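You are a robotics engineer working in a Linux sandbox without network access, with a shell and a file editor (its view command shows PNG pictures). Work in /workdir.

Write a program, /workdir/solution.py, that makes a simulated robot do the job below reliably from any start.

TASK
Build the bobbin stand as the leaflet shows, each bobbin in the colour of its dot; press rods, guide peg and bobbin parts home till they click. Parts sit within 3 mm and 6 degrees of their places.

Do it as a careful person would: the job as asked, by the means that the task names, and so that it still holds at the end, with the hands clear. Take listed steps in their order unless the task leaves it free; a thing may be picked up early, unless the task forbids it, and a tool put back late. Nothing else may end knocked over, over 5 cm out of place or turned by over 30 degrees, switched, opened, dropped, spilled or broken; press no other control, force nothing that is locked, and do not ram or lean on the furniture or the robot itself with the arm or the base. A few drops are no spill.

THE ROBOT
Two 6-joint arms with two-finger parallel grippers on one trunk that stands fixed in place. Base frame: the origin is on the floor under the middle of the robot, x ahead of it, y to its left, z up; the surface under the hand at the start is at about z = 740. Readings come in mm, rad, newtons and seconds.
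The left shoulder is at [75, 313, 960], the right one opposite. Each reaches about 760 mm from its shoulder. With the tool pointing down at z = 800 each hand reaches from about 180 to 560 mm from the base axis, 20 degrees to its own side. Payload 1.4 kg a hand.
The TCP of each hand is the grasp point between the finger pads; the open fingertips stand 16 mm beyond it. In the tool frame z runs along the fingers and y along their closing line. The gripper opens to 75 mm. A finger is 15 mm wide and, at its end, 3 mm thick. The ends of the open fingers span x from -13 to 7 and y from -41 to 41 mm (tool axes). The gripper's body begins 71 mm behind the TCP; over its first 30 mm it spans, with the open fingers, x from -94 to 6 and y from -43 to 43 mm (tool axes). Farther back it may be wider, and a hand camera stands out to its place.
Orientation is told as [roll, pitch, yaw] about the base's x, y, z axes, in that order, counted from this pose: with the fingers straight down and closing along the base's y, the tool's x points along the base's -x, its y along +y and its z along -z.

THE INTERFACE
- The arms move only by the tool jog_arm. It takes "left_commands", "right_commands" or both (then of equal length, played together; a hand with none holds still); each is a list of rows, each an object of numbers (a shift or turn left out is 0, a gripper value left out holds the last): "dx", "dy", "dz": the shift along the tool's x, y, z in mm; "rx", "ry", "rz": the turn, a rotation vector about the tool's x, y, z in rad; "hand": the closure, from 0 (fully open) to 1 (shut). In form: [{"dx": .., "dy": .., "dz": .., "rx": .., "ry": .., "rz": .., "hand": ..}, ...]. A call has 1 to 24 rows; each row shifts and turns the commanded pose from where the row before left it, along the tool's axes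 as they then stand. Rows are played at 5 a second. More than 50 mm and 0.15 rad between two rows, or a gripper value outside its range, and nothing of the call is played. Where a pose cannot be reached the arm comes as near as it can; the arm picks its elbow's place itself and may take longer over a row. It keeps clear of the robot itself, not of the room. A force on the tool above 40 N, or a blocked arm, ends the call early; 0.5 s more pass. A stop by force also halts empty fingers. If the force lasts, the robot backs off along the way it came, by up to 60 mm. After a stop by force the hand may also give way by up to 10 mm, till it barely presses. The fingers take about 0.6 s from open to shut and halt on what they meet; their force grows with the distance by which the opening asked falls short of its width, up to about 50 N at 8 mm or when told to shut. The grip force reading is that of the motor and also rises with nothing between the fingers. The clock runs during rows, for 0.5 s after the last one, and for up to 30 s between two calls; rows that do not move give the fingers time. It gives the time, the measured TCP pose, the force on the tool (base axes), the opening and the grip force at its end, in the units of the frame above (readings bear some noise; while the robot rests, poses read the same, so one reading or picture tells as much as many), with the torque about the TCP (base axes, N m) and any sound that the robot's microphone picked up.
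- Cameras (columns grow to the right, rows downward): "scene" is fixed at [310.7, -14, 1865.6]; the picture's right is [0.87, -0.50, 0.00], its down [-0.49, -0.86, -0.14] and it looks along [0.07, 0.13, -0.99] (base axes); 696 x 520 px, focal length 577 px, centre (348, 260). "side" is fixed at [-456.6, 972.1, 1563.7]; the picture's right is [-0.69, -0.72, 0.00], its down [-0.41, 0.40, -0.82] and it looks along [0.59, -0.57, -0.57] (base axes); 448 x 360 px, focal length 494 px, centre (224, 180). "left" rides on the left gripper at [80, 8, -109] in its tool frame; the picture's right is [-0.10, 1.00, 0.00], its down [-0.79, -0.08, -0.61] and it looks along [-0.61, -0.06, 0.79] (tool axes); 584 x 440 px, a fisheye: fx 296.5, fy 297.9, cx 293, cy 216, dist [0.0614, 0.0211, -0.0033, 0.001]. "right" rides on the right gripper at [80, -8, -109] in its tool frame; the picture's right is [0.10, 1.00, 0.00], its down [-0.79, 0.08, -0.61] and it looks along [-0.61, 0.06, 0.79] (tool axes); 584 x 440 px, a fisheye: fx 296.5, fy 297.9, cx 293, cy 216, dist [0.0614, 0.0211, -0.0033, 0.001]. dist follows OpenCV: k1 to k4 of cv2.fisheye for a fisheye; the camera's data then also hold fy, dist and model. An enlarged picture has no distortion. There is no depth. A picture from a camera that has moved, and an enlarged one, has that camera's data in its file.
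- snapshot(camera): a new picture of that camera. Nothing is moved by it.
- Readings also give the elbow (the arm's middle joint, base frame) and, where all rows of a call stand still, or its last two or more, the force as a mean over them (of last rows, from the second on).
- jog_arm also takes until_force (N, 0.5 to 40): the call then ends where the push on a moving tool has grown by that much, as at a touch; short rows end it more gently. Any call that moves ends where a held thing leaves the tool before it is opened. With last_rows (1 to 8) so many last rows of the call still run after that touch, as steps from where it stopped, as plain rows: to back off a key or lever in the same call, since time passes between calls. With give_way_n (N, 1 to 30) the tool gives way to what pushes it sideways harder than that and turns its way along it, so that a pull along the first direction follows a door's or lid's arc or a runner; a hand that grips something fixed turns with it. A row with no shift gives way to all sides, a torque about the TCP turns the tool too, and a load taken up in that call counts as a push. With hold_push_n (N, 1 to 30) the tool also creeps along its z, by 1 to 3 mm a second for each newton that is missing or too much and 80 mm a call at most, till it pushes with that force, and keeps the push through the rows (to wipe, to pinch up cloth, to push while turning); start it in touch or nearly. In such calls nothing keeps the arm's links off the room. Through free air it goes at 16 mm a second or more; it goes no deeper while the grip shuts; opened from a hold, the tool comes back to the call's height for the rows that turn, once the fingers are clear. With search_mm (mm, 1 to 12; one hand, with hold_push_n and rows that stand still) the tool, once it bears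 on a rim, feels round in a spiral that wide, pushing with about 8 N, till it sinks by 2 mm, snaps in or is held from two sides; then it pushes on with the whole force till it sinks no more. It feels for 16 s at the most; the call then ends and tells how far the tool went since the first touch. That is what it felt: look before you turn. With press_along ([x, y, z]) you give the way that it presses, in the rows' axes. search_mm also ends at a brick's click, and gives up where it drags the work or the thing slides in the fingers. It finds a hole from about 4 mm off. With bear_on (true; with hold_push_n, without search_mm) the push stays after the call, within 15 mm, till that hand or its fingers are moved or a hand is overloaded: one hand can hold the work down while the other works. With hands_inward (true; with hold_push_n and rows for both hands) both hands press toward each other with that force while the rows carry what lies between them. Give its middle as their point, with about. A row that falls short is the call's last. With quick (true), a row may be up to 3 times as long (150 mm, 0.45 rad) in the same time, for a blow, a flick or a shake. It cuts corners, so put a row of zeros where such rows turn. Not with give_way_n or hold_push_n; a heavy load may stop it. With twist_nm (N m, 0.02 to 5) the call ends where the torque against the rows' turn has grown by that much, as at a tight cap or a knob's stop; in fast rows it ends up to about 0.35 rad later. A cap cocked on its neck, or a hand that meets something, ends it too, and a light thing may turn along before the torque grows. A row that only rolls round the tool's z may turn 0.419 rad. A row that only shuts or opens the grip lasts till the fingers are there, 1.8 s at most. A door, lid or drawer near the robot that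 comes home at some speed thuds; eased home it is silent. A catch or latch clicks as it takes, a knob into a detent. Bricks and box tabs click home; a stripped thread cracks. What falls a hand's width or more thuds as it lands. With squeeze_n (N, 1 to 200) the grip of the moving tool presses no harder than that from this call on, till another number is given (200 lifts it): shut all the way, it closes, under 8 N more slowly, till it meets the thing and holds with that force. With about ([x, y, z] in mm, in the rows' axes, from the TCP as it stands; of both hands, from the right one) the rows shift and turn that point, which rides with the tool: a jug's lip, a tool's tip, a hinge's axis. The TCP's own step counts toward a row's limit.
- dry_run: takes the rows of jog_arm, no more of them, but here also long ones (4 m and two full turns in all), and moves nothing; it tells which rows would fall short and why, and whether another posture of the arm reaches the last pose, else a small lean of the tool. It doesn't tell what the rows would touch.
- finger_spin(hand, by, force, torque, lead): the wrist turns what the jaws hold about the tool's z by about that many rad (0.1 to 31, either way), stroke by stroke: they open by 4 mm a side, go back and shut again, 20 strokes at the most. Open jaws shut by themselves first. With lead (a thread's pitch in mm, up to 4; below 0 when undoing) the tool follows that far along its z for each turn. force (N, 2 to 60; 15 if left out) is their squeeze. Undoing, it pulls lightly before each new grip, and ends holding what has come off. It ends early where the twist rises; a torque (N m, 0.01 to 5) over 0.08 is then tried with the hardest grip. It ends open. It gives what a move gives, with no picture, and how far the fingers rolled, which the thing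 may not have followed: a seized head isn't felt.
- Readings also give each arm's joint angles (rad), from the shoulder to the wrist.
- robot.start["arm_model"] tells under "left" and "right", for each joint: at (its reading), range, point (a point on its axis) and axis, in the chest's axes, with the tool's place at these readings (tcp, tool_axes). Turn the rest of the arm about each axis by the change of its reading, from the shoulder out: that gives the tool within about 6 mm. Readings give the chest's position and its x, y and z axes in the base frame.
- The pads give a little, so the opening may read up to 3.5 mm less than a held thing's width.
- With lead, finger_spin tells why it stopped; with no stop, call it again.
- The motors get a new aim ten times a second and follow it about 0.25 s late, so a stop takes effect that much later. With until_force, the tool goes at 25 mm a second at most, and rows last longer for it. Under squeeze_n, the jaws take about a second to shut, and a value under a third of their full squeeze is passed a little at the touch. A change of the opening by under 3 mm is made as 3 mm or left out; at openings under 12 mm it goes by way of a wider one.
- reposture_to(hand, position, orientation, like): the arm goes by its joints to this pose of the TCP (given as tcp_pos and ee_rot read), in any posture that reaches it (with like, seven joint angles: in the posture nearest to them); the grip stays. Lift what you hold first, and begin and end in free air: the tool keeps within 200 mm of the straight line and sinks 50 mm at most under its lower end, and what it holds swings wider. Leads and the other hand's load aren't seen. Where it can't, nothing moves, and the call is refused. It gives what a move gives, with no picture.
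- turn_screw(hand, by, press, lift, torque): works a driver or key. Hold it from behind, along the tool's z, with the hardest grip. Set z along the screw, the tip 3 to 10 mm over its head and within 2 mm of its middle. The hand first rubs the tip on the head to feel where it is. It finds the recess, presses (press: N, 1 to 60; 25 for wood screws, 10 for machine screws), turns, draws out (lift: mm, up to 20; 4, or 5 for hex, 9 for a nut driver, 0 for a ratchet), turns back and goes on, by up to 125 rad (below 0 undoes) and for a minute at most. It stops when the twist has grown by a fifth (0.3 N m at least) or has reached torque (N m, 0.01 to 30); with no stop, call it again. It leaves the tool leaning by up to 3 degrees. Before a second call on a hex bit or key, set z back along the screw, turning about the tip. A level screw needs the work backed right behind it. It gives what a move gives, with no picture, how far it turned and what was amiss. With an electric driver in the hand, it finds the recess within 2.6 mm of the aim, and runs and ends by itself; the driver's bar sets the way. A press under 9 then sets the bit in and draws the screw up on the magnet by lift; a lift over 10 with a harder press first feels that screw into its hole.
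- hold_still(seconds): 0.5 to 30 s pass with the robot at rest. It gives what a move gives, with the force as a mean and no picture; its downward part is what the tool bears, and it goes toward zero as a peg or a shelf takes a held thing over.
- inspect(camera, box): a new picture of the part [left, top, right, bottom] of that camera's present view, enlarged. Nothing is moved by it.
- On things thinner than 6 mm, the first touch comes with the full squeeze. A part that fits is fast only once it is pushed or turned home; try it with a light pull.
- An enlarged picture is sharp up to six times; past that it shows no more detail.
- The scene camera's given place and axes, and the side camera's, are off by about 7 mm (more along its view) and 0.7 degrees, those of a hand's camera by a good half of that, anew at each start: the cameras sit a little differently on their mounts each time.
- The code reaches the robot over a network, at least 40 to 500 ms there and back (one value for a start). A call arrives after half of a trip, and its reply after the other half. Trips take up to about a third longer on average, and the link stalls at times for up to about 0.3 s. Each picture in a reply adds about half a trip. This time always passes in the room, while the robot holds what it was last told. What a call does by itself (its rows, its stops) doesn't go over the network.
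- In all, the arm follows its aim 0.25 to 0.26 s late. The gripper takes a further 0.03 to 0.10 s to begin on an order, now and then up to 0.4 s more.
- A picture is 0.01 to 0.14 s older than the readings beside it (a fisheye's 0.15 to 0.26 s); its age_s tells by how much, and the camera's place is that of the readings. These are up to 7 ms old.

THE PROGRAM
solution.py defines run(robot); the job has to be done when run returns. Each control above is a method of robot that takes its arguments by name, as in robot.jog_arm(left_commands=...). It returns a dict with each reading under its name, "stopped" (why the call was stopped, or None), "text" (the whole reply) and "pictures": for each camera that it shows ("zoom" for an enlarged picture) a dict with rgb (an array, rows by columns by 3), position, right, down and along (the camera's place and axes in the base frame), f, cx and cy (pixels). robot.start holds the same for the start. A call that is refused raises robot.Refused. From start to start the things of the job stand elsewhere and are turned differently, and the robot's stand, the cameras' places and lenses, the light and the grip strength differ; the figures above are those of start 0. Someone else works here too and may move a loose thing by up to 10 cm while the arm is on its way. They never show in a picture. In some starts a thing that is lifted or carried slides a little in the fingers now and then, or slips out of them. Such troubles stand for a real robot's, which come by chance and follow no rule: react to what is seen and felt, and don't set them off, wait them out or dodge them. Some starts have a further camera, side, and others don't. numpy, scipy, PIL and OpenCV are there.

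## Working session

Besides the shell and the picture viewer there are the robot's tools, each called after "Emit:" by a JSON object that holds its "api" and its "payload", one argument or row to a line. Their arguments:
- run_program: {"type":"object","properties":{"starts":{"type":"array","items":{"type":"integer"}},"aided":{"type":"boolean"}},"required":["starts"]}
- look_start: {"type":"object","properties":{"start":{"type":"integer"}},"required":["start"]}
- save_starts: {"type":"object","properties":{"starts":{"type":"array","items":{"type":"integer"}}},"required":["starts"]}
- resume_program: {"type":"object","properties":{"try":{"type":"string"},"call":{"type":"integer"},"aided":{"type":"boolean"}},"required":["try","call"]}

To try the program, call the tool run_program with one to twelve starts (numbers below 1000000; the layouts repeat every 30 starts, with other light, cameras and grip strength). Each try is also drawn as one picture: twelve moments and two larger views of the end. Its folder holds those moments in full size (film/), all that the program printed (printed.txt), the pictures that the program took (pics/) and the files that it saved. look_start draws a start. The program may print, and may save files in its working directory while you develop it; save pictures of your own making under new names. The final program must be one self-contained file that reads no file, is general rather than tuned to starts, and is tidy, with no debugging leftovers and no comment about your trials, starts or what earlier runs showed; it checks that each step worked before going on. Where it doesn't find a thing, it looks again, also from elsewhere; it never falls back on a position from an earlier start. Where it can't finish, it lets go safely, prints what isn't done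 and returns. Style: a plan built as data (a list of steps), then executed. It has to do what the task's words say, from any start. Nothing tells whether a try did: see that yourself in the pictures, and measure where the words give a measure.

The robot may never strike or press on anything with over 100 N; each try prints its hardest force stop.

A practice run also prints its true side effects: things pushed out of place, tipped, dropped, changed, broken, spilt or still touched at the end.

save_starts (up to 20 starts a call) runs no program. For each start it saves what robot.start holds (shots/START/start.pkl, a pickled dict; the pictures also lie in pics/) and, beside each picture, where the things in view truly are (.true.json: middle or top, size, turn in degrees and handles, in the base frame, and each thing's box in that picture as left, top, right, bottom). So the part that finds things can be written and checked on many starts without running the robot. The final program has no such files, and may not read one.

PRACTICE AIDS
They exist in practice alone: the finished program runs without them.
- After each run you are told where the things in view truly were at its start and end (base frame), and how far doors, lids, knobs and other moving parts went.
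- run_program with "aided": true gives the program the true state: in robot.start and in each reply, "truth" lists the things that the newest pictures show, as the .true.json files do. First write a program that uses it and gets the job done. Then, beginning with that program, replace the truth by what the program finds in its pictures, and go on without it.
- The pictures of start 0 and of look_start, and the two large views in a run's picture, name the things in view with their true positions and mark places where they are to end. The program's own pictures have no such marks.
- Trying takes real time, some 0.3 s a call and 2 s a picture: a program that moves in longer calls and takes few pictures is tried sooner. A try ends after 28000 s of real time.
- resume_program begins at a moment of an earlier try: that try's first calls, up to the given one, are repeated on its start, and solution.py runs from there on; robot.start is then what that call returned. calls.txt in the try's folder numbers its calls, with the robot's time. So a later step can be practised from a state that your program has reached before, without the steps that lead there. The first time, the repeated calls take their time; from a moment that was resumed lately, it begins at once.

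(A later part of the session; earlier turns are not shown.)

```bash
cd /workdir && cat src/a_*.py src/b_*.py src/c_*.py
```

```text
"""Builds the bobbin stand. Lengths are in mm, angles in rad, poses are 4x4 matrices."""
import contextlib
import copy
import functools
import itertools
from collections import namedtuple

import cv2
import numpy as np
from scipy.spatial import ConvexHull
from scipy.spatial.distance import cdist
from scipy.spatial.transform import Rotation

# ------------------------------------------------------------------ geometry

EX, EY, UP = np.eye(3)
TABLE, TRAY, PLANK_TOP = 740.0, 746.0, 770.0
norm = np.linalg.norm


def unit(v):
    v = np.asarray(v, float)
    return v / np.maximum(norm(v, axis=-1, keepdims=True), 1e-12)


def rot(vector):
    return cv2.Rodrigues(np.asarray(vector, float))[0]


def pose(rotation=np.eye(3), position=(0, 0, 0)):
    T = np.eye(4)
    T[:3, :3], T[:3, 3] = rotation, position
    return T


def shift(x, y, z):
    return pose(position=(x, y, z))


def flat(x, y, z, yaw):
    return pose(rot(UP * yaw), (x, y, z))


def inv(T):
    return pose(T[:3, :3].T, -T[:3, :3].T @ T[:3, 3])


def twist(v):
    return pose(rot(v[3:]), v[:3])


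def untwist(T):
    return np.r_[T[:3, 3], Rotation.from_matrix(T[:3, :3]).as_rotvec()]


def apply(T, points):
    return np.asarray(points, float) @ T[:3, :3].T + T[:3, 3]


def orthogonal(matrix):
    u, _, v = np.linalg.svd(matrix)
    return u @ v


def angle(a, b):
    return np.arctan2(norm(np.cross(a, b)), np.dot(a, b))


def swing(a, b):
    """The smallest rotation that takes direction a to direction b."""
    return rot(unit(np.cross(a, b)) * angle(a, b))


def heading(v):
    return np.arctan2(v[1], v[0])


def blend(A, B, part):
    turn = untwist(B @ inv(A))[3:]
    return pose(rot(turn * part) @ A[:3, :3], A[:3, 3] + (B[:3, 3] - A[:3, 3]) * part)


# ---------------------------------------------------------------- kinematics

SIDES = {"left": 1, "right": -1}
LOW = np.array([-2.583, -1.536, 0.035, -1.536, 0.035, -2.059])
HIGH = np.array([3.019, 2.059, 3.054, 1.536, 3.107, 2.059])
UPPER_ARM, FOREARM, KINK, WRIST, HAND, HAND_OFFSET = 264.0, 252.24, 0.24019, 74.0, 166.3, 44.0
STIFFNESS = np.array([80.0, 80, 80, 10, 10, 10])
FRICTION = np.array([1.8, 5.0, 2.5, 2.0, 2.2, 2.2]) / 1000
FINGERS_DOWN = np.diag([-1.0, 1.0, -1.0])


def column(side):
    return np.array([60.0, 300.0 * side, 960.0])


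def chain(side, q):
    """Shoulder, elbow, forearm's end and wrist, the six joint axes, and the tool's pose."""
    out = np.array([np.cos(q[0]), -side * np.sin(q[0]), 0])
    across = np.array([-out[1], out[0], 0])
    pitch = q[1] + q[2] + q[3]
    upper, fore, link, hinge = (np.sin(a) * out + np.cos(a) * UP
                                for a in (q[1], q[1] + q[2] - KINK, pitch, pitch - np.pi / 2))
    points = column(side) + np.cumsum([20 * out, UPPER_ARM * upper, FOREARM * fore, WRIST * link], 0)
    z = np.sin(q[4]) * link - side * np.cos(q[4]) * across
    y = np.sin(q[4]) * across + side * np.cos(q[4]) * link
    c, s = np.cos(q[5]), side * np.sin(q[5])
    x, y = -c * hinge - s * y, c * y - s * hinge
    axes = np.array([-side * UP, across, across, across, side * hinge, -side * z])
    return points, axes, pose(np.array([x, y, z]).T, points[3] + HAND * z + HAND_OFFSET * x)


def forward(side, q):
    return chain(side, q)[2]


def joints(side, T):
    """Joint angles for a tool pose or a stack of them; NaN where the arm is too short."""
    x, z = T[..., :3, 0], T[..., :3, 2]
    wrist = T[..., :3, 3] - HAND * z - HAND_OFFSET * x - column(side)
    turn = np.arctan2(wrist[..., 1], wrist[..., 0])
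    c, s = np.cos(turn), np.sin(turn)
    z_out, z_across = z[..., 0] * c + z[..., 1] * s, z[..., 1] * c - z[..., 0] * s
    x_out, x_across = x[..., 0] * c + x[..., 1] * s, x[..., 1] * c - x[..., 0] * s
    pitch = np.arctan2(z_out, z[..., 2]) % (2 * np.pi)
    level = np.hypot(z_out, z[..., 2])
    roll = np.arctan2(-side * x_across, level * (x_out * np.cos(pitch) - x[..., 2] * np.sin(pitch)))
    r = np.hypot(wrist[..., 0], wrist[..., 1]) - 20 - WRIST * np.sin(pitch)
    h = wrist[..., 2] - WRIST * np.cos(pitch)
    cosine = (r * r + h * h - UPPER_ARM ** 2 - FOREARM ** 2) / (2 * UPPER_ARM * FOREARM)
    bend = np.arccos(np.where(np.abs(cosine) < 1, cosine, np.nan))
    lift = np.arctan2(r, h) - np.arctan2(FOREARM * np.sin(bend), UPPER_ARM + FOREARM * np.cos(bend))
    return np.stack([-side * turn, lift, bend + KINK, pitch - lift - bend - KINK,
                     np.arctan2(level, -side * z_across), roll], -1)


def leeway(q):
    """How far (rad) a posture is from the joints' ends and from the stretched elbow."""
    room = np.minimum(np.minimum(q - LOW, HIGH - q).min(-1), q[..., 2] - KINK - 0.2)
    return np.nan_to_num(room, nan=-1.0)


def weight_torques(side, q):
    """The torque (N m) that the links' weight puts on each joint."""
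    (shoulder, elbow, fore, wrist), axes, T = chain(side, q)
    centres = np.array([(shoulder + elbow) / 2, (elbow + fore) / 2, (fore + wrist) / 2,
                        wrist + 20 * T[:3, 2], wrist + 70 * T[:3, 2] + 8 * T[:3, 0]])
    masses = np.triu(np.tile([1.3, 1.0, 0.45, 0.4, 0.7], (5, 1)))
    levers = masses @ centres - masses.sum(1)[:, None] * [shoulder, elbow, fore, wrist, wrist]
    return np.r_[0, 0.00981 * (levers[:, 0] * axes[1:, 1] - levers[:, 1] * axes[1:, 0])]


def strain(side, q, point, force):
    """How far the soft joints must be aimed beyond q for a point of the tool to exert a force (N)."""
    (shoulder, elbow, fore, wrist), axes, T = chain(side, q)
    pivots = np.array([column(side), shoulder, elbow, fore, wrist, wrist])
    return (axes * np.cross(apply(T, point) - pivots, force)).sum(1) / 1000 / STIFFNESS


def tool_pose(position, yaw, tilt):
    """Fingers down, leaning by tilt toward the heading yaw; the camera rides behind them."""
    return pose(rot(UP * yaw) @ rot(-EY * tilt) @ FINGERS_DOWN, position)


# -------------------------------------------------------------------- shapes

class Shape:
    """A solid made of convex pieces, with the edges that a camera can see of it."""

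    def __init__(self):
        self.pieces, self.rings, self.lines, self.flanks = [], [], [], []

    def hull(self, corners):
        corners = np.asarray(corners, float)
        bounds = np.r_[np.c_[np.eye(3), -corners.max(0)], np.c_[-np.eye(3), corners.min(0)]]
        self.pieces.append((np.unique(np.r_[ConvexHull(corners).equations, bounds].round(6), axis=0), corners))
        return self

    def box(self, low, high, edges=True):
        corners = np.array(list(itertools.product(*zip(low, high))), float)
        if edges:
            self.lines += [(a, b) for a, b in itertools.combinations(corners, 2) if (a != b).sum() == 1]
        return self.hull(corners)

    def frame(self, x, y, z):
        corners = np.array([(-x, -y, z), (x, -y, z), (x, y, z), (-x, y, z)], float)
        self.lines += list(zip(corners, np.roll(corners, 1, 0)))
        return self

    def turned(self, *profile):
        """Adds a convex piece of revolution about z, given by (radius, height) from below."""
        self.flanks += list(zip(profile, profile[1:]))
        return self.hull(np.vstack([circle((0, 0, z), r, 20)[0] for r, z in profile]))

    def circles(self, *rings, at=(0, 0)):
        self.rings += [(np.array([*at, z], float), r) for r, z in rings]
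        return self

    def edges(self, eye, step):
        """Points and tangents along all edges and along the outline as seen from eye."""
        found = [circle(c, r, max(12, int(2 * np.pi * r / step))) for c, r in self.rings]
        lines = list(self.lines)
        for (r0, z0), (r1, z1) in self.flanks:
            cosine = (r0 + (r1 - r0) / (z1 - z0) * (eye[2] - z0)) / max(norm(eye[:2]), 1e-6)
            if abs(cosine) < 1 and z1 - z0 > 1.5:
                for a in heading(eye) + np.arccos(cosine) * np.array([-1, 1]):
                    lines.append([np.array([r * np.cos(a), r * np.sin(a), z]) for r, z in ((r0, z0), (r1, z1))])
        for a, b in lines:
            n = max(2, int(norm(b - a) / step))
            found.append((a + np.outer((np.arange(n) + 0.5) / n, b - a), np.tile(unit(b - a), (n, 1))))
        return tuple(np.vstack(part) for part in zip(*found))

    def hides(self, eye, points, grow=0.0):
        """Which of the points lie behind the solid as seen from eye."""
        hidden = np.zeros(len(points), bool)
        rays = points - eye
        for planes, _ in self.pieces:
            outside, slope = planes[:, :3] @ eye + planes[:, 3] - grow, rays @ planes[:, :3].T
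            meet = -outside / np.where(np.abs(slope) < 1e-9, 1e-9, slope)
            enter = np.where(slope < 0, meet, 0).max(1)
            hidden |= enter < np.minimum(np.where(slope < 0, 1, meet).min(1), 1)
        return hidden

    def gap(self, points, enough):
        """A lower bound of the distance to the nearest of the points, or enough if that is less."""
        for planes, corners in self.pieces:
            near = points[((points > corners.min(0) - enough) & (points < corners.max(0) + enough)).all(1)]
            if len(near):
                enough = min(enough, (near @ planes[:, :3].T + planes[:, 3]).max(1).min())
        return enough

    def corners(self):
        return np.vstack([corners for _, corners in self.pieces])

    def skin(self):
        """Points all over the surface, a few millimetres apart."""
        step = np.clip(np.ptp(self.corners, axis=0).max() / 50, 4, 7)
        points = []
        for _, corners in self.pieces:
            for face in corners[ConvexHull(corners).simplices]:
                n = int(norm(face - np.roll(face, 1, 0), axis=1).max() / (0.6 * step)) + 1
                shares = np.array([(i, j, n - i - j) for i in range(n + 1) for j in range(n + 1 - i)]) / n
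                points.append(shares @ face)
        points = np.vstack(points)
        return points[np.unique(np.floor(points / step + 0.5), axis=0, return_index=True)[1]]


def circle(centre, radius, n):
    a = np.arange(n) * 2 * np.pi / n
    out = np.c_[np.cos(a), np.sin(a), 0 * a]
    return centre + radius * out, np.cross(UP, out)


ROD_HOLES = [np.array([x, 16.0, 0]) for x in (-88, 0, 88)]
DOTS = [np.array([x, -40.0, 0.5]) for x in (-88, 0, 88)]
PEG_HOLE = np.array([44.0, -40.0, 0])


def plank_shape():
    shape = Shape().box((-135, -60, -30), (135, 60, 0), edges=False).frame(135, 60, 0)
    shape.circles((5.1, 0), at=PEG_HOLE[:2])
    for hole, dot in zip(ROD_HOLES, DOTS):
        shape.circles((4.6, 0), at=hole[:2]).circles((9, dot[2]), at=dot[:2])
    return shape


def disc(shape):
    return shape.turned((29, 10), (30, 11), (30, 17), (29, 18)).circles((30, 11), (30, 17), (29, 18))


def tray_shape():
    shape = Shape()
    for s in (1, -1):
        shape.box(*np.sort([(s * 125, -170, 0), (s * 130, 170, 12)], 0), edges=False)
        shape.box(*np.sort([(-130, s * 165, 0), (130, s * 170, 12)], 0), edges=False)
    return shape.frame(130, 170, 12).frame(125, 165, 12)


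def finger_pieces(shape, sign=1, half=0.0):
    """Adds one finger, its outline given as x, z and the y of its inner and outer faces."""
    tip, neck = [(7, 16, 0, 3), (-4, 16, 0, 3)], [(7, -10, 0.5, 7.3), (-29, -10, 1, 7.3)]
    waist = [(7, -36, 1, 18), (-56, -36, 2, 14)]
    heel = [(7, -50, 1.5, 24), (-94, -52, 2, 22), (7, -64, 2, 24), (-94, -64, 2, 24)]
    for outline in (tip + neck, neck + waist, waist + heel):
        shape.hull([(x, sign * (half + y), z) for x, z, *faces in outline for y in faces])
    return shape


def hand_body():
    return Shape().box((-94, -48, -98), (8, 48, -64), edges=False).box((-88, -31, -195), (-13, 31, -98), edges=False)


def palm_shape():
    """The gripper's body and motor, and the camera on its stalk."""
    cube = np.array(list(itertools.product((-13, 13), (-21, 21), (-13, 13))))
    return hand_body().box((-14, -12, -125), (75, 12, -113)).hull(cube @ rot(EY * 0.657) + (86, 0, -122))


@functools.lru_cache(None)
def gripper_shape(width):
    """What a gripper at an opening hides from a camera."""
    return finger_pieces(finger_pieces(hand_body(), 1, width / 2), -1, width / 2)


def finger_outline(width):
    """The edges of the fingers that stand against the background in their own camera's picture."""
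    shape = Shape()
    lines = [((-6, -0.15, 14), (-37.9, 1.56, -20)), ((7, 3.3, 14), (7, 7.04, -7)), ((7, 8.38, -13), (7, 21.84, -45)),
             ((6.3, 0.3, 16), (6.3, 2.3, 16)), ((5, 0.23, 16), (-3, 0.23, 16))]
    shape.lines = [(np.array(line) + (0, width / 2, 0)) * (1, sign, 1) for line in lines for sign in (1, -1)]
    return shape


FINGER, PALM = finger_pieces(Shape()), palm_shape()
PLANK = plank_shape()
DISC_TRAY = tray_shape()
CORE_TRAY = tray_shape().box((-92, 106, 6), (92, 134, 30))
RACK_HOLES = [np.array([x, 120.0, 6]) for x in (-80, -30, 20, 80)]
STAND = Shape().box((20, -435, 800), (165, 435, 897)).box((-90, -45, 897), (10, 45, 1300))
STAND.box((15, 255, 897), (110, 345, 1000)).box((15, -345, 897), (110, -255, 1000))
LEAFLET = Shape().hull([(x, y, z) for x, z in ((0, 0), (150, 260), (200, 0)) for y in (-210, 210)])
RAIL = Shape().box((-105, -11, 0), (105, 11, 20))
ROD = Shape().turned((3, 0), (4, 1), (4, 147), (3, 148)).circles((3, 0), (3, 148))
PEG = (Shape().turned((3.8, 0), (4.5, 0.7), (4.5, 12)).turned((9, 12), (9, 26), (5.8, 38))
       .turned((5.8, 38), (9, 50.5), (8.7, 57.3), (5, 60)).circles((4.5, 0.7), (9, 12), (5, 60)))
WHORL = (disc(Shape()).turned((20, 0), (20, 4), (17, 10)).turned((7.8, 18), (7.8, 26.8), (6.6, 28))
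         .circles((20, 0), (7.8, 18), (7.8, 26.8), (5, 28)))
END = (disc(Shape()).turned((6.6, 0), (7.8, 1.2), (7.8, 10)).turned((12.2, 18), (12.2, 29), (11.2, 30))
       .circles((6.6, 0), (12.2, 18), (12.2, 29), (5.4, 30)))
CORE = (Shape().turned((11.5, 0), (12, 0.5), (12, 69.5), (11.5, 70)).turned((15.9, 8), (16.55, 8.7), (16.55, 61.3), (15.9, 62))
        .circles((12, 0.5), (8.6, 0), (15.9, 8), (15.9, 62), (12, 69.5), (8.6, 70)))


# -------------------------------------------------------------------- vision

class View:
    """A picture with its lens, the pose of its camera, and the hands that may hide things in it."""

    def __init__(self, picture, camera=None, hands=(), mat=None):
        self.rgb = picture["rgb"].astype(np.float32)
        self.light = (self.rgb / 255) ** 2.2
        self.size = np.array(self.rgb.shape[1::-1])
        told = pose(orthogonal(np.array([picture[k] for k in ("right", "down", "along")]).T), picture["position"])
        self.camera = told if camera is None else camera
        self.fisheye = picture.get("dist")
        self.focal = np.array([picture["f"], picture.get("fy", picture["f"])])
        self.centre = np.array([picture["cx"], picture["cy"]]) - (0.5 if self.fisheye is None else 0.7)
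        self.riders, self.mat = [(hand.shape, inv(self.camera) @ hand.pose) for hand in hands], mat

    @property
    def hands(self):
        return [Body(shape, self.camera @ at) for shape, at in self.riders]

    def project(self, points, camera=None):
        X = apply(inv(self.camera if camera is None else camera), points)
        if self.fisheye is None:
            return self.centre + self.focal * X[..., :2] / np.maximum(X[..., 2:], 1e-3)
        r = np.maximum(norm(X[..., :2], axis=-1, keepdims=True), 1e-9)
        off = np.arctan2(r, X[..., 2:])
        return self.centre + self.focal * X[..., :2] * off * np.polyval([*self.fisheye[::-1], 1], off ** 2) / r

    def shows(self, pixels, border=3):
        return ((pixels > border) & (pixels < self.size - 1 - border)).all(-1)

    def sample(self, image, pixels):
        grid = np.asarray(pixels, np.float32).reshape(-1, 2)
        rows = np.resize(grid, (len(grid) // 1024 + 1, 1024, 2))
        values = cv2.remap(image, rows, None, cv2.INTER_LINEAR, borderMode=cv2.BORDER_REPLICATE)
        return values.reshape((-1,) + image.shape[2:])[:len(grid)].reshape(pixels.shape[:-1] + image.shape[2:])

    def contrast(self, pixels, normals, reach):
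        """The strength of edges along each normal, in half pixels from -reach to reach."""
        along = np.arange(-reach - 0.75, reach + 1, 0.5)
        line = pixels[:, None] + along[:, None] * normals[:, None]
        tangents = (normals[:, ::-1] * [1, -1])[:, None]
        light = sum(self.sample(self.light, line + k * tangents) for k in (-2, -1, 0, 1, 2)) / 5
        level = cv2.blur(light.max(-1), (12, 1))[:, 1:-2]
        return norm(light[:, 3:] - light[:, :-3], axis=-1) * 77 / (level + 0.01) ** 0.545


class Body:
    """A shape at a pose. spread is how far it may be off, as a covariance about pivot."""

    def __init__(self, shape, at, spread=None, pivot=(0, 0, 0)):
        self.shape, self.pose, self.spread, self.pivot = shape, at, spread, np.asarray(pivot, float)
        self.match = self.seen = 0.0

    def hides(self, eye, points, grow):
        back = inv(self.pose)
        return self.shape.hides(apply(back, eye), apply(back, points), grow)


def spread(mm, degrees, axes=np.eye(3)):
    both = np.kron(np.eye(2), axes)
    return both @ np.diag(np.r_[np.ones(3) * mm, np.radians(np.ones(3) * degrees)] ** 2) @ both.T


FIXED = spread(0, 0)


def visible_edges(view, body, others):
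    """The body's edge points in sight: places, pixels, normals, and normal pixels per mm."""
    eye = view.camera[:3, 3]
    local_eye = apply(inv(body.pose), eye)
    step = np.clip(7 * norm(local_eye) / view.focal[0], 1.2, 6)
    points, tangents = body.shape.edges(local_eye, step)
    keep = ~body.shape.hides(local_eye, points, -0.15)
    points, tangents = apply(body.pose, points[keep]), tangents[keep] @ body.pose[:3, :3].T
    keep = view.shows(view.project(points)) & (norm(np.cross(tangents, unit(points - eye)), axis=1) > 0.15)
    for other in (*view.hands, *others):
        if other is not body and keep.any():
            keep[keep] = ~other.hides(eye, points[keep], 0.3)
    points, tangents = points[keep], tangents[keep]
    pixels = view.project(points)
    slopes = np.stack([view.project(points + 0.01 * e) - pixels for e in np.eye(3)], -1) / 0.01
    normals = unit(np.einsum("nij,nj->ni", slopes, tangents))[:, ::-1] * [1, -1]
    return points, pixels, normals, np.einsum("ni,nij->nj", normals, slopes)


def edge_peaks(strength):
    """Sub-pixel places of the peaks in each row of strength, and their weights (0 elsewhere)."""
    a, b, c = strength[:, :-2], strength[:, 1:-1], strength[:, 2:]
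    places = (np.arange(b.shape[1]) - (b.shape[1] - 1) / 2) / 2
    places = places + 0.25 * np.clip((a - c) / np.minimum(a - 2 * b + c, -1e-6), -1, 1)
    nearby = cv2.dilate(b, np.ones((1, 17)))
    return places, ((b >= a) & (b > c)) * b ** 2 / (b ** 2 + 7.0 ** 2) * np.sqrt(b / (nearby + 1e-6))


def best_guess(slopes, weights, mean, covariance, rng):
    """A random search, narrowing step by step, for the shift that lays most points on edges."""
    prior, middle, rows = np.linalg.inv(covariance), (weights.shape[1] - 1) / 2, np.arange(len(slopes))
    centres, scatter = mean[None], covariance
    for _ in range(7):
        width = np.clip(0.5 * np.sqrt(np.median(np.einsum("ni,ij,nj->n", slopes, scatter, slopes))), 1, 12)
        kernel = np.exp(-0.5 * (np.arange(-int(2 * width), int(2 * width) + 1) / width) ** 2)
        padded = np.pad(weights, ((0, 0), (len(kernel) // 2,) * 2))
        score = np.max([k * padded[:, i:i + weights.shape[1]] for i, k in enumerate(kernel)], 0)
        tries = rng.multivariate_normal(0 * mean, scatter, 1200) + centres[rng.integers(len(centres), size=1200)]
        index = np.clip(np.rint(2 * tries @ slopes.T + middle).astype(int), 0, weights.shape[1] - 1)
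        merit = score[rows, index].sum(1) - 0.7 * np.einsum("ni,ij,nj->n", tries - mean, prior, tries - mean)
        centres = tries[np.argsort(-merit)[:40]]
        scatter = 0.15 * np.cov(centres.T) + 0.15 * scatter
    return centres[0]


def align(views, bodies, loose=(), reaches=(12, 4, 2, 2), search=False):
    """Moves the bodies that have a spread until their edges lie on those in the pictures.

    Bodies without a spread only hide things, and FIXED ones serve as landmarks. loose lists
    (views, spread) of cameras that may move too. Sets each body's match (the share of its edges
    that were found) and its covariance.
    """
    shown = sorted((b for b in bodies if b.spread is not None), key=lambda b: b.spread is FIXED)
    free = [b for b in shown if b.spread is not FIXED]
    spreads = [b.spread for b in free] + [s for _, s in loose]
    n = 6 * len(spreads)
    covariance, total = np.zeros((n, n)), np.zeros(n)
    for i, s in enumerate(spreads):
        covariance[6 * i:6 * i + 6, 6 * i:6 * i + 6] = s
    prior = np.linalg.inv(covariance)
    for stage, reach in enumerate(reaches):
        pivots = [apply(b.pose, b.pivot) for b in free] + [group[0].camera[:3, 3] for group, _ in loose]
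        slopes, strength, owner = [], [], []
        for view, (i, body) in itertools.product(views, enumerate(shown)):
            points, pixels, normals, gain = visible_edges(view, body, bodies)
            if len(points):
                block = np.zeros((len(points), n))
                movers = [(i, 1)] * (i < len(free)) + [(len(free) + k, -1) for k, (group, _) in enumerate(loose) if view in group]
                for k, sign in movers:
                    block[:, 6 * k:6 * k + 6] = sign * np.c_[gain, np.cross(points - pivots[k], gain)]
                slopes.append(block)
                strength.append(view.contrast(pixels, normals, reach))
                owner += [i] * len(points)
        if len(owner) < 12:
            for body in shown:
                body.match = body.seen = 0.0
            return
        slopes, owner = np.vstack(slopes), np.array(owner)
        places, weights = edge_peaks(np.vstack(strength))
        x, rows, widths = np.zeros(n), np.arange(len(owner)), np.geomspace(reach / 1.5, max(reach / 8, 0.4), 6)
        if search and stage == 0:
            thin = slice(None, None, len(owner) // 400 + 1)
            x = best_guess(slopes[thin], weights[thin], -total, covariance, np.random.default_rng(0))
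            widths = (2, 1.5, 1)
        for width in widths:
            like = weights / (1 + ((places - (slopes @ x)[:, None]) / width) ** 2) ** 2
            pick = like.argmax(1)
            w = 0.3 * like[rows, pick] / width ** 2
            information = slopes.T @ (slopes * w[:, None]) + prior
            x = np.linalg.solve(information, slopes.T @ (w * places[rows, pick]) - prior @ total)
        total += x
        moves = [shift(*p) @ twist(v) @ shift(*-p) for p, v in zip(pivots, x.reshape(-1, 6))]
        for body, move in zip(free, moves):
            body.pose = move @ body.pose
        for (group, _), move in zip(loose, moves[len(free):]):
            for view in group:
                view.camera = move @ view.camera
    hit = (np.abs(places[rows, pick] - slopes @ x) < 1.0) & (weights[rows, pick] > 0.3)
    for i, body in enumerate(shown):
        body.seen = (owner == i).sum()
        body.match = hit[owner == i].sum() / max(body.seen, 1)
        body.covariance = np.linalg.inv(information)[6 * i:6 * i + 6, 6 * i:6 * i + 6]
```

```bash
cd /workdir && cat src/d_*.py src/e_*.py src/f_*.py
```

```text
# --------------------------------------------------------------- calibration

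class ArmModel:
    """Where a tool truly is for given joint readings, learned from looks at the plank.

    The unknowns are the errors of the arm's base and of the hand, the joints' zero errors,
    their sag under the links' weight, and the play of the first joint.
    """

    SCALE = np.r_[[15] * 3, [0.015] * 3, [3] * 3, [0.01] * 3, [0.025] * 6,
                  [0.0005, 0.001, 0.003, 0.006, 0.002], 0.001]
    USUAL = np.r_[8, 0, 0, 0, -0.012, 0, [0] * 9, 0.03, 0, 0, [0.0005, 0.0007, 0.007, 0.012, 0], -0.0015]
    TYPICAL = np.array([0, 0.5, 1.7, 0.5, 1.57, 0])

    def __init__(self, side, mount):
        self.side, self.mount, self.looks = side, mount, []
        self.adopt(np.zeros(len(self.SCALE)))

    def adopt(self, errors):
        self.errors, self.values = errors, self.USUAL + errors * self.SCALE
        self.base = shift(*column(self.side)) @ twist(self.values[:6]) @ shift(*-column(self.side))
        self.hand, self.usual = twist(self.values[6:12]), self.offsets(self.TYPICAL)

    def offsets(self, q, way=0.0):
        return self.values[12:18] + np.r_[self.values[23] * way, self.values[18:23] * weight_torques(self.side, q)[1:]]

    def tool(self, q, way=0.0):
        return self.base @ forward(self.side, q + self.offsets(q, way)) @ self.hand

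    def links(self, q):
        """Points along the axis of the upper arm, and along those of the forearm and wrist."""
        shoulder, elbow, fore, wrist = apply(self.base, chain(self.side, q + self.usual)[0])
        return np.linspace(shoulder, elbow, 9), np.r_[np.linspace(elbow, fore, 9), np.linspace(fore, wrist, 3)]

    def rough(self, T):
        """The joint readings for a true pose or a stack of them, with the usual sag."""
        return joints(self.side, inv(self.base) @ T @ inv(self.hand)) - self.usual

    def readings(self, T, way=0.0):
        """The joint readings at which the tool truly has the pose T."""
        q = self.rough(T)
        true = q + self.usual
        for _ in range(3):
            q = true - self.offsets(q, way)
        return q

    def learn(self, q, way, camera, plank):
        """Adds a look in which the plank, seen from the pose camera, was aligned as the body plank."""
        back = np.kron(np.eye(2), plank.pose[:3, :3].T)
        noise = back @ (plank.covariance + spread(0.4, 0.1)) @ back.T
        self.looks.append((q, way, inv(camera) @ plank.pose, np.linalg.cholesky(np.linalg.inv(noise)).T))

    def misfits(self, plank, errors):
        self.adopt(errors)
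        return np.array([weight @ untwist(inv(plank) @ self.tool(q, way) @ self.mount @ seen)
                         for q, way, seen, weight in self.looks])

    def solve(self, plank):
        errors = self.errors
        for _ in range(3):
            misfit = self.misfits(plank, errors)
            trust = np.repeat(1 / np.sqrt(1 + (misfit ** 2).sum(1) / 25), 6)
            slopes = np.array([(self.misfits(plank, errors + 1e-4 * e) - misfit).ravel() * trust / 1e-4
                               for e in np.eye(len(errors))])
            information = slopes @ slopes.T + np.eye(len(errors))
            errors = errors - np.linalg.solve(information, slopes @ (misfit.ravel() * trust) + errors)
        return norm(self.misfits(plank, errors), axis=1)


# ---------------------------------------------------------------- collisions

LINK_RADIUS = 42.0
Load = namedtuple("Load", "shape pose")


def fingers(points, width):
    """Points of one finger, on both fingers at an opening."""
    return np.vstack([(points + (0, width / 2, 0)) * (1, sign, 1) for sign in (1, -1)])


def arm_points(model, T, width):
    """Points all over an arm, for the other arm to keep away from."""
    ball = LINK_RADIUS * unit([v for v in itertools.product((-1, 0, 1), repeat=3) if any(v)])
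    hand = apply(T, np.r_[PALM.skin[::6], fingers(FINGER.skin[::3], width)])
    links = np.vstack(model.links(np.nan_to_num(model.rough(T))))
    return np.r_[hand, (links[:, None] + ball).reshape(-1, 3)]


class Clutter:
    """All that an arm must not touch: points on things, the floor under them and the walls."""

    def __init__(self, points, walls, floor=TRAY):
        self.points, self.walls, self.floor = points, walls, floor

    def slack(self, model, T, width, load=None, enough=8.0, least=0.0, graze=0.0):
        """The room (mm) left around the arm beyond its safety margins, told between least and enough.

        The fingertips are taken to be graze mm farther from the floor than they are.
        """
        q = model.rough(T)
        if leeway(q) < -0.1:
            return -100.0
        upper, links = model.links(q)
        tips, palm = apply(T, fingers(FINGER.corners, width)), apply(T, PALM.corners)
        sideways = np.r_[tips[:, 1], palm[:, 1], links[:, 1] - LINK_RADIUS, links[:, 1] + LINK_RADIUS]
        local = apply(inv(T), self.points[norm(self.points - apply(T, (-10, 0, -90)), axis=1) < 150 + enough])
        slack = min(enough, tips[:, 2].min() + graze - self.floor, palm[:, 2].min() - self.floor - 4,
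                    sideways.min() - self.walls[0], self.walls[1] - sideways.max(),
                    PALM.gap(apply(inv(T), upper), 99) - LINK_RADIUS - 5)
        if slack >= least:
            slack = PALM.gap(local, slack + 4) - 4
            local[:, 1] = np.abs(local[:, 1]) - width / 2
            slack = FINGER.gap(local, slack + 1) - 1
        reach = LINK_RADIUS + 8 + enough
        near = self.points[((self.points > links.min(0) - reach) & (self.points < links.max(0) + reach)).all(1)]
        if slack >= least and len(near):
            slack = min(slack, cdist(near, links).min() - LINK_RADIUS - 8)
        if slack >= least and load:
            at = T @ load.pose
            slack = min(load.shape.gap(apply(inv(at), self.points), slack),
                        apply(at, load.shape.corners)[:, 2].min() - self.floor)
        return slack

    def route(self, model, start, goal, width, load, margin):
        """Postures from start to goal that keep margin mm of slack, or None."""
        ends = [model.tool(q) for q in (start, goal)]
        spare = [self.slack(model, T, width, load, margin, -50) for T in ends]

        def clear(a, b):
            path = between(model.side, a, b, 12, 0.06)
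            for i in sorted(range(len(path)), key=lambda i: i % 5):
                T = model.tool(path[i])
                need = min(margin, *(s - 1 + 0.1 * norm(T[:3, 3] - end[:3, 3]) for s, end in zip(spare, ends)))
                if self.slack(model, T, width, load, margin, need) < need - 1e-6:
                    return False
            return True

        if clear(start, goal):
            return [start, goal]
        rng = np.random.default_rng(0)
        for scatter in np.linspace(0, 1, 80):
            stops = []
            for T in ends:
                away = rng.uniform(40, 200) * UP - rng.uniform(0, 100) * T[:3, 2] + scatter * rng.normal(0, 60, 3)
                stops.append(model.rough(shift(*away) @ T) + scatter * rng.normal(0, 0.15, 6))
            for via in ([stops[0]], [stops[1]], stops):
                path = [start, *via, goal]
                if leeway(np.array(via)).min() > 0.05 and all(clear(a, b) for a, b in zip(path, path[1:])):
                    return path
        return None


def between(side, a, b, mm, turn):
    """Postures after a up to b, evenly spaced, in steps of the tool under mm and turn."""
    tools = [forward(side, q) for q in np.linspace(a, b, 7)]
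    steps = np.array([untwist(inv(A) @ B) for A, B in zip(tools, tools[1:])])
    count = int(6 * max(norm(steps[:, :3], axis=1).max() / mm, norm(steps[:, 3:], axis=1).max() / turn)) + 1
    return np.linspace(a, b, count + 1)[1:]


# ---------------------------------------------------------------------- arms

class Trouble(Exception):
    """A step did not work out; it may be tried again."""


class Rig:
    """The robot with both arms, whose state follows every reply."""

    def __init__(self, robot):
        self.robot, self.clicks = robot, 0
        self.arms = [Arm(self, name) for name in SIDES]
        self.note(robot.start)
        for arm in self.arms:
            arm.forget_aim()

    def note(self, reply):
        for arm in self.arms:
            arm.read(reply)
        self.clicks += any(word in str(reply.get("heard")) for word in ("snap", "click"))
        self.reply = reply  #dev
        if reply.get("heard") or reply.get("stopped"): trace("!!", reply["time"], reply.get("heard"), reply["stopped"])  #dev
        return reply

    def call(self, tool, **arguments):
        try:
            return self.note(getattr(self.robot, tool)(**arguments))
        except self.robot.Refused as refusal:
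            raise Trouble(f"{tool} was refused: {refusal}")

    def lens(self, name):
        view = View(self.robot.start["pictures"][name])
        view.mat = mat_tone(view)
        return view

    def look(self, name, lens, points=None):
        """A new view through the named camera's lens, enlarged on the points if there are any."""
        if points is None:
            picture = self.robot.snapshot(camera=name)["pictures"][name]
        else:
            pixels = lens.project(points)
            half = np.minimum(max(np.ptp(pixels, axis=0).max() / 2 + 12, 50), lens.size / 2)
            middle = np.clip((pixels.min(0) + pixels.max(0)) / 2, half, lens.size - half)
            box = [int(v) for v in (*(middle - half), *(middle + half))]
            picture = self.robot.inspect(camera=name, box=box)["pictures"]["zoom"]
        return View(picture, lens.camera, [arm.body() for arm in self.arms], lens.mat)


class Arm:
    def __init__(self, rig, name):
        self.rig, self.name, self.side = rig, name, SIDES[name]
        self.q, self.way, self.held, self.load = None, 0.0, None, None
        self.lens = rig.lens(name)
        self.model = ArmModel(self.side, inv(self.told(rig.robot.start)) @ self.lens.camera)

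    def told(self, reply):
        turn = Rotation.from_euler("xyz", reply[f"{self.name}_ee_rot"]).as_matrix()
        return pose(turn @ FINGERS_DOWN, reply[f"{self.name}_tcp_pos"])

    def read(self, reply):
        q = joints(self.side, self.told(reply))
        if np.isnan(q).any():
            q = np.delete(reply[f"{self.name}_joint angles"], 2)
        if self.q is not None:
            self.way = np.clip(self.way + (q[0] - self.q[0]) / 0.0015, -1, 1)
        self.q, self.width = q, reply[f"{self.name}_grip_width"]
        self.force = np.array(reply.get(f"{self.name}_mean force", reply[f"{self.name}_ft_force"]))
        self.update()

    def update(self):
        self.tool = self.model.tool(self.q, self.way)

    @property
    def other(self):
        return self.rig.arms[self is self.rig.arms[0]]

    def body(self):
        return Body(gripper_shape(round(self.width)), self.tool)

    def look(self, points=None):
        self.lens.camera = self.tool @ self.model.mount
        return self.rig.look(self.name, self.lens, points)

    def jog(self, rows, **options):
        """Plays rows; after a stop the robot aims at where the tool then is."""
        for first in range(0, len(rows), 24):
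            reply = self.rig.call("jog_arm", **{f"{self.name}_commands": rows[first:first + 24]}, **options)
            if reply["stopped"] or any("reach" in key for key in reply):
                self.forget_aim()
                break
        return reply

    def forget_aim(self):
        self.aim, self.wish, self.lead, self.trim = forward(self.side, self.q), self.q, np.zeros(6), np.zeros(6)

    def rows(self, postures):
        """Rows through the postures, in which each joint's aim leads by as much as its friction holds it back."""
        rows = []
        for q in np.array(postures) + self.trim:
            self.lead = np.clip(self.lead + 1.5 * (q - self.wish), -FRICTION, FRICTION)
            aim = forward(self.side, q + self.lead)
            rows.append(dict(zip(("dx", "dy", "dz", "rx", "ry", "rz"), untwist(inv(self.aim) @ aim).tolist())))
            self.aim, self.wish = aim, q
        return rows

    def posture(self, T):
        q = self.model.readings(T, self.way)
        if leeway(q) < -0.15:
            raise Trouble(f"the {self.name} arm cannot reach there")
        return q

    def follow(self, path, speed=44):
        """Goes through a list of postures, starting and ending gently."""
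        fine = np.vstack([between(self.side, a, b, speed / 4, speed / 1400) for a, b in zip(path, path[1:])])
        marks, last = [0], len(fine) - 1
        while marks[-1] < last:
            marks.append(marks[-1] + int(np.clip(min(marks[-1] + 2, (last - marks[-1]) / 2), 1, 4)))
        return self.jog(self.rows(fine[marks]) + [{}])

    def straight(self, *tools, step=15, rest=0, **options):
        """Moves the tool along straight lines through the given poses."""
        postures = []
        for A, B in zip((self.model.tool(self.wish - self.trim, self.way), *tools), tools):
            change = untwist(inv(A) @ B)
            count = int(max(norm(change[:3]) / step, norm(change[3:]) / 0.08)) + 1
            postures += [self.posture(blend(A, B, (i + 1) / count)) for i in range(count)]
        return self.jog(self.rows(postures) + [{}] * rest, **options)

    def settle(self, T, mm, points=np.zeros((1, 3)), tries=6):
        """Goes to the pose T and corrects the aim until points that ride with the tool are in place."""
        for _ in range(tries):
            check(self.straight(T))
            miss = inv(self.tool) @ T
            off = norm(apply(miss, points) - points, axis=1).max()
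            trace("settle", deg(untwist(miss)), off)  #dev
            if off < mm and norm(untwist(miss)[3:]) < 0.015 * mm:
                return
            self.trim = np.clip(self.trim + 0.4 * (self.posture(T) - self.q), -0.02, 0.02)
        if off > mm + 3:
            self.trim = np.zeros(6)
            raise Trouble(f"something is in the way of the {self.name} hand")

    def push(self, T, point, force):
        """Holds the pose T while a point of the tool exerts a force."""
        q = self.posture(T)
        force = forward(self.side, q)[:3, :3] @ T[:3, :3].T @ force
        aims = between(self.side, self.wish - self.trim, q + strain(self.side, q, point, force), 8, 0.04)
        return self.jog(self.rows(aims) + [{}] * 2)

    def open(self, width):
        """Sets the fingers to an opening; 0 grips."""
        return self.jog([{"hand": float(np.clip(1 - width / 75, 0, 1))}, {}])


def check(reply):
    if reply["stopped"]:
        raise Trouble(f"a move was stopped: {reply['stopped']}")
```

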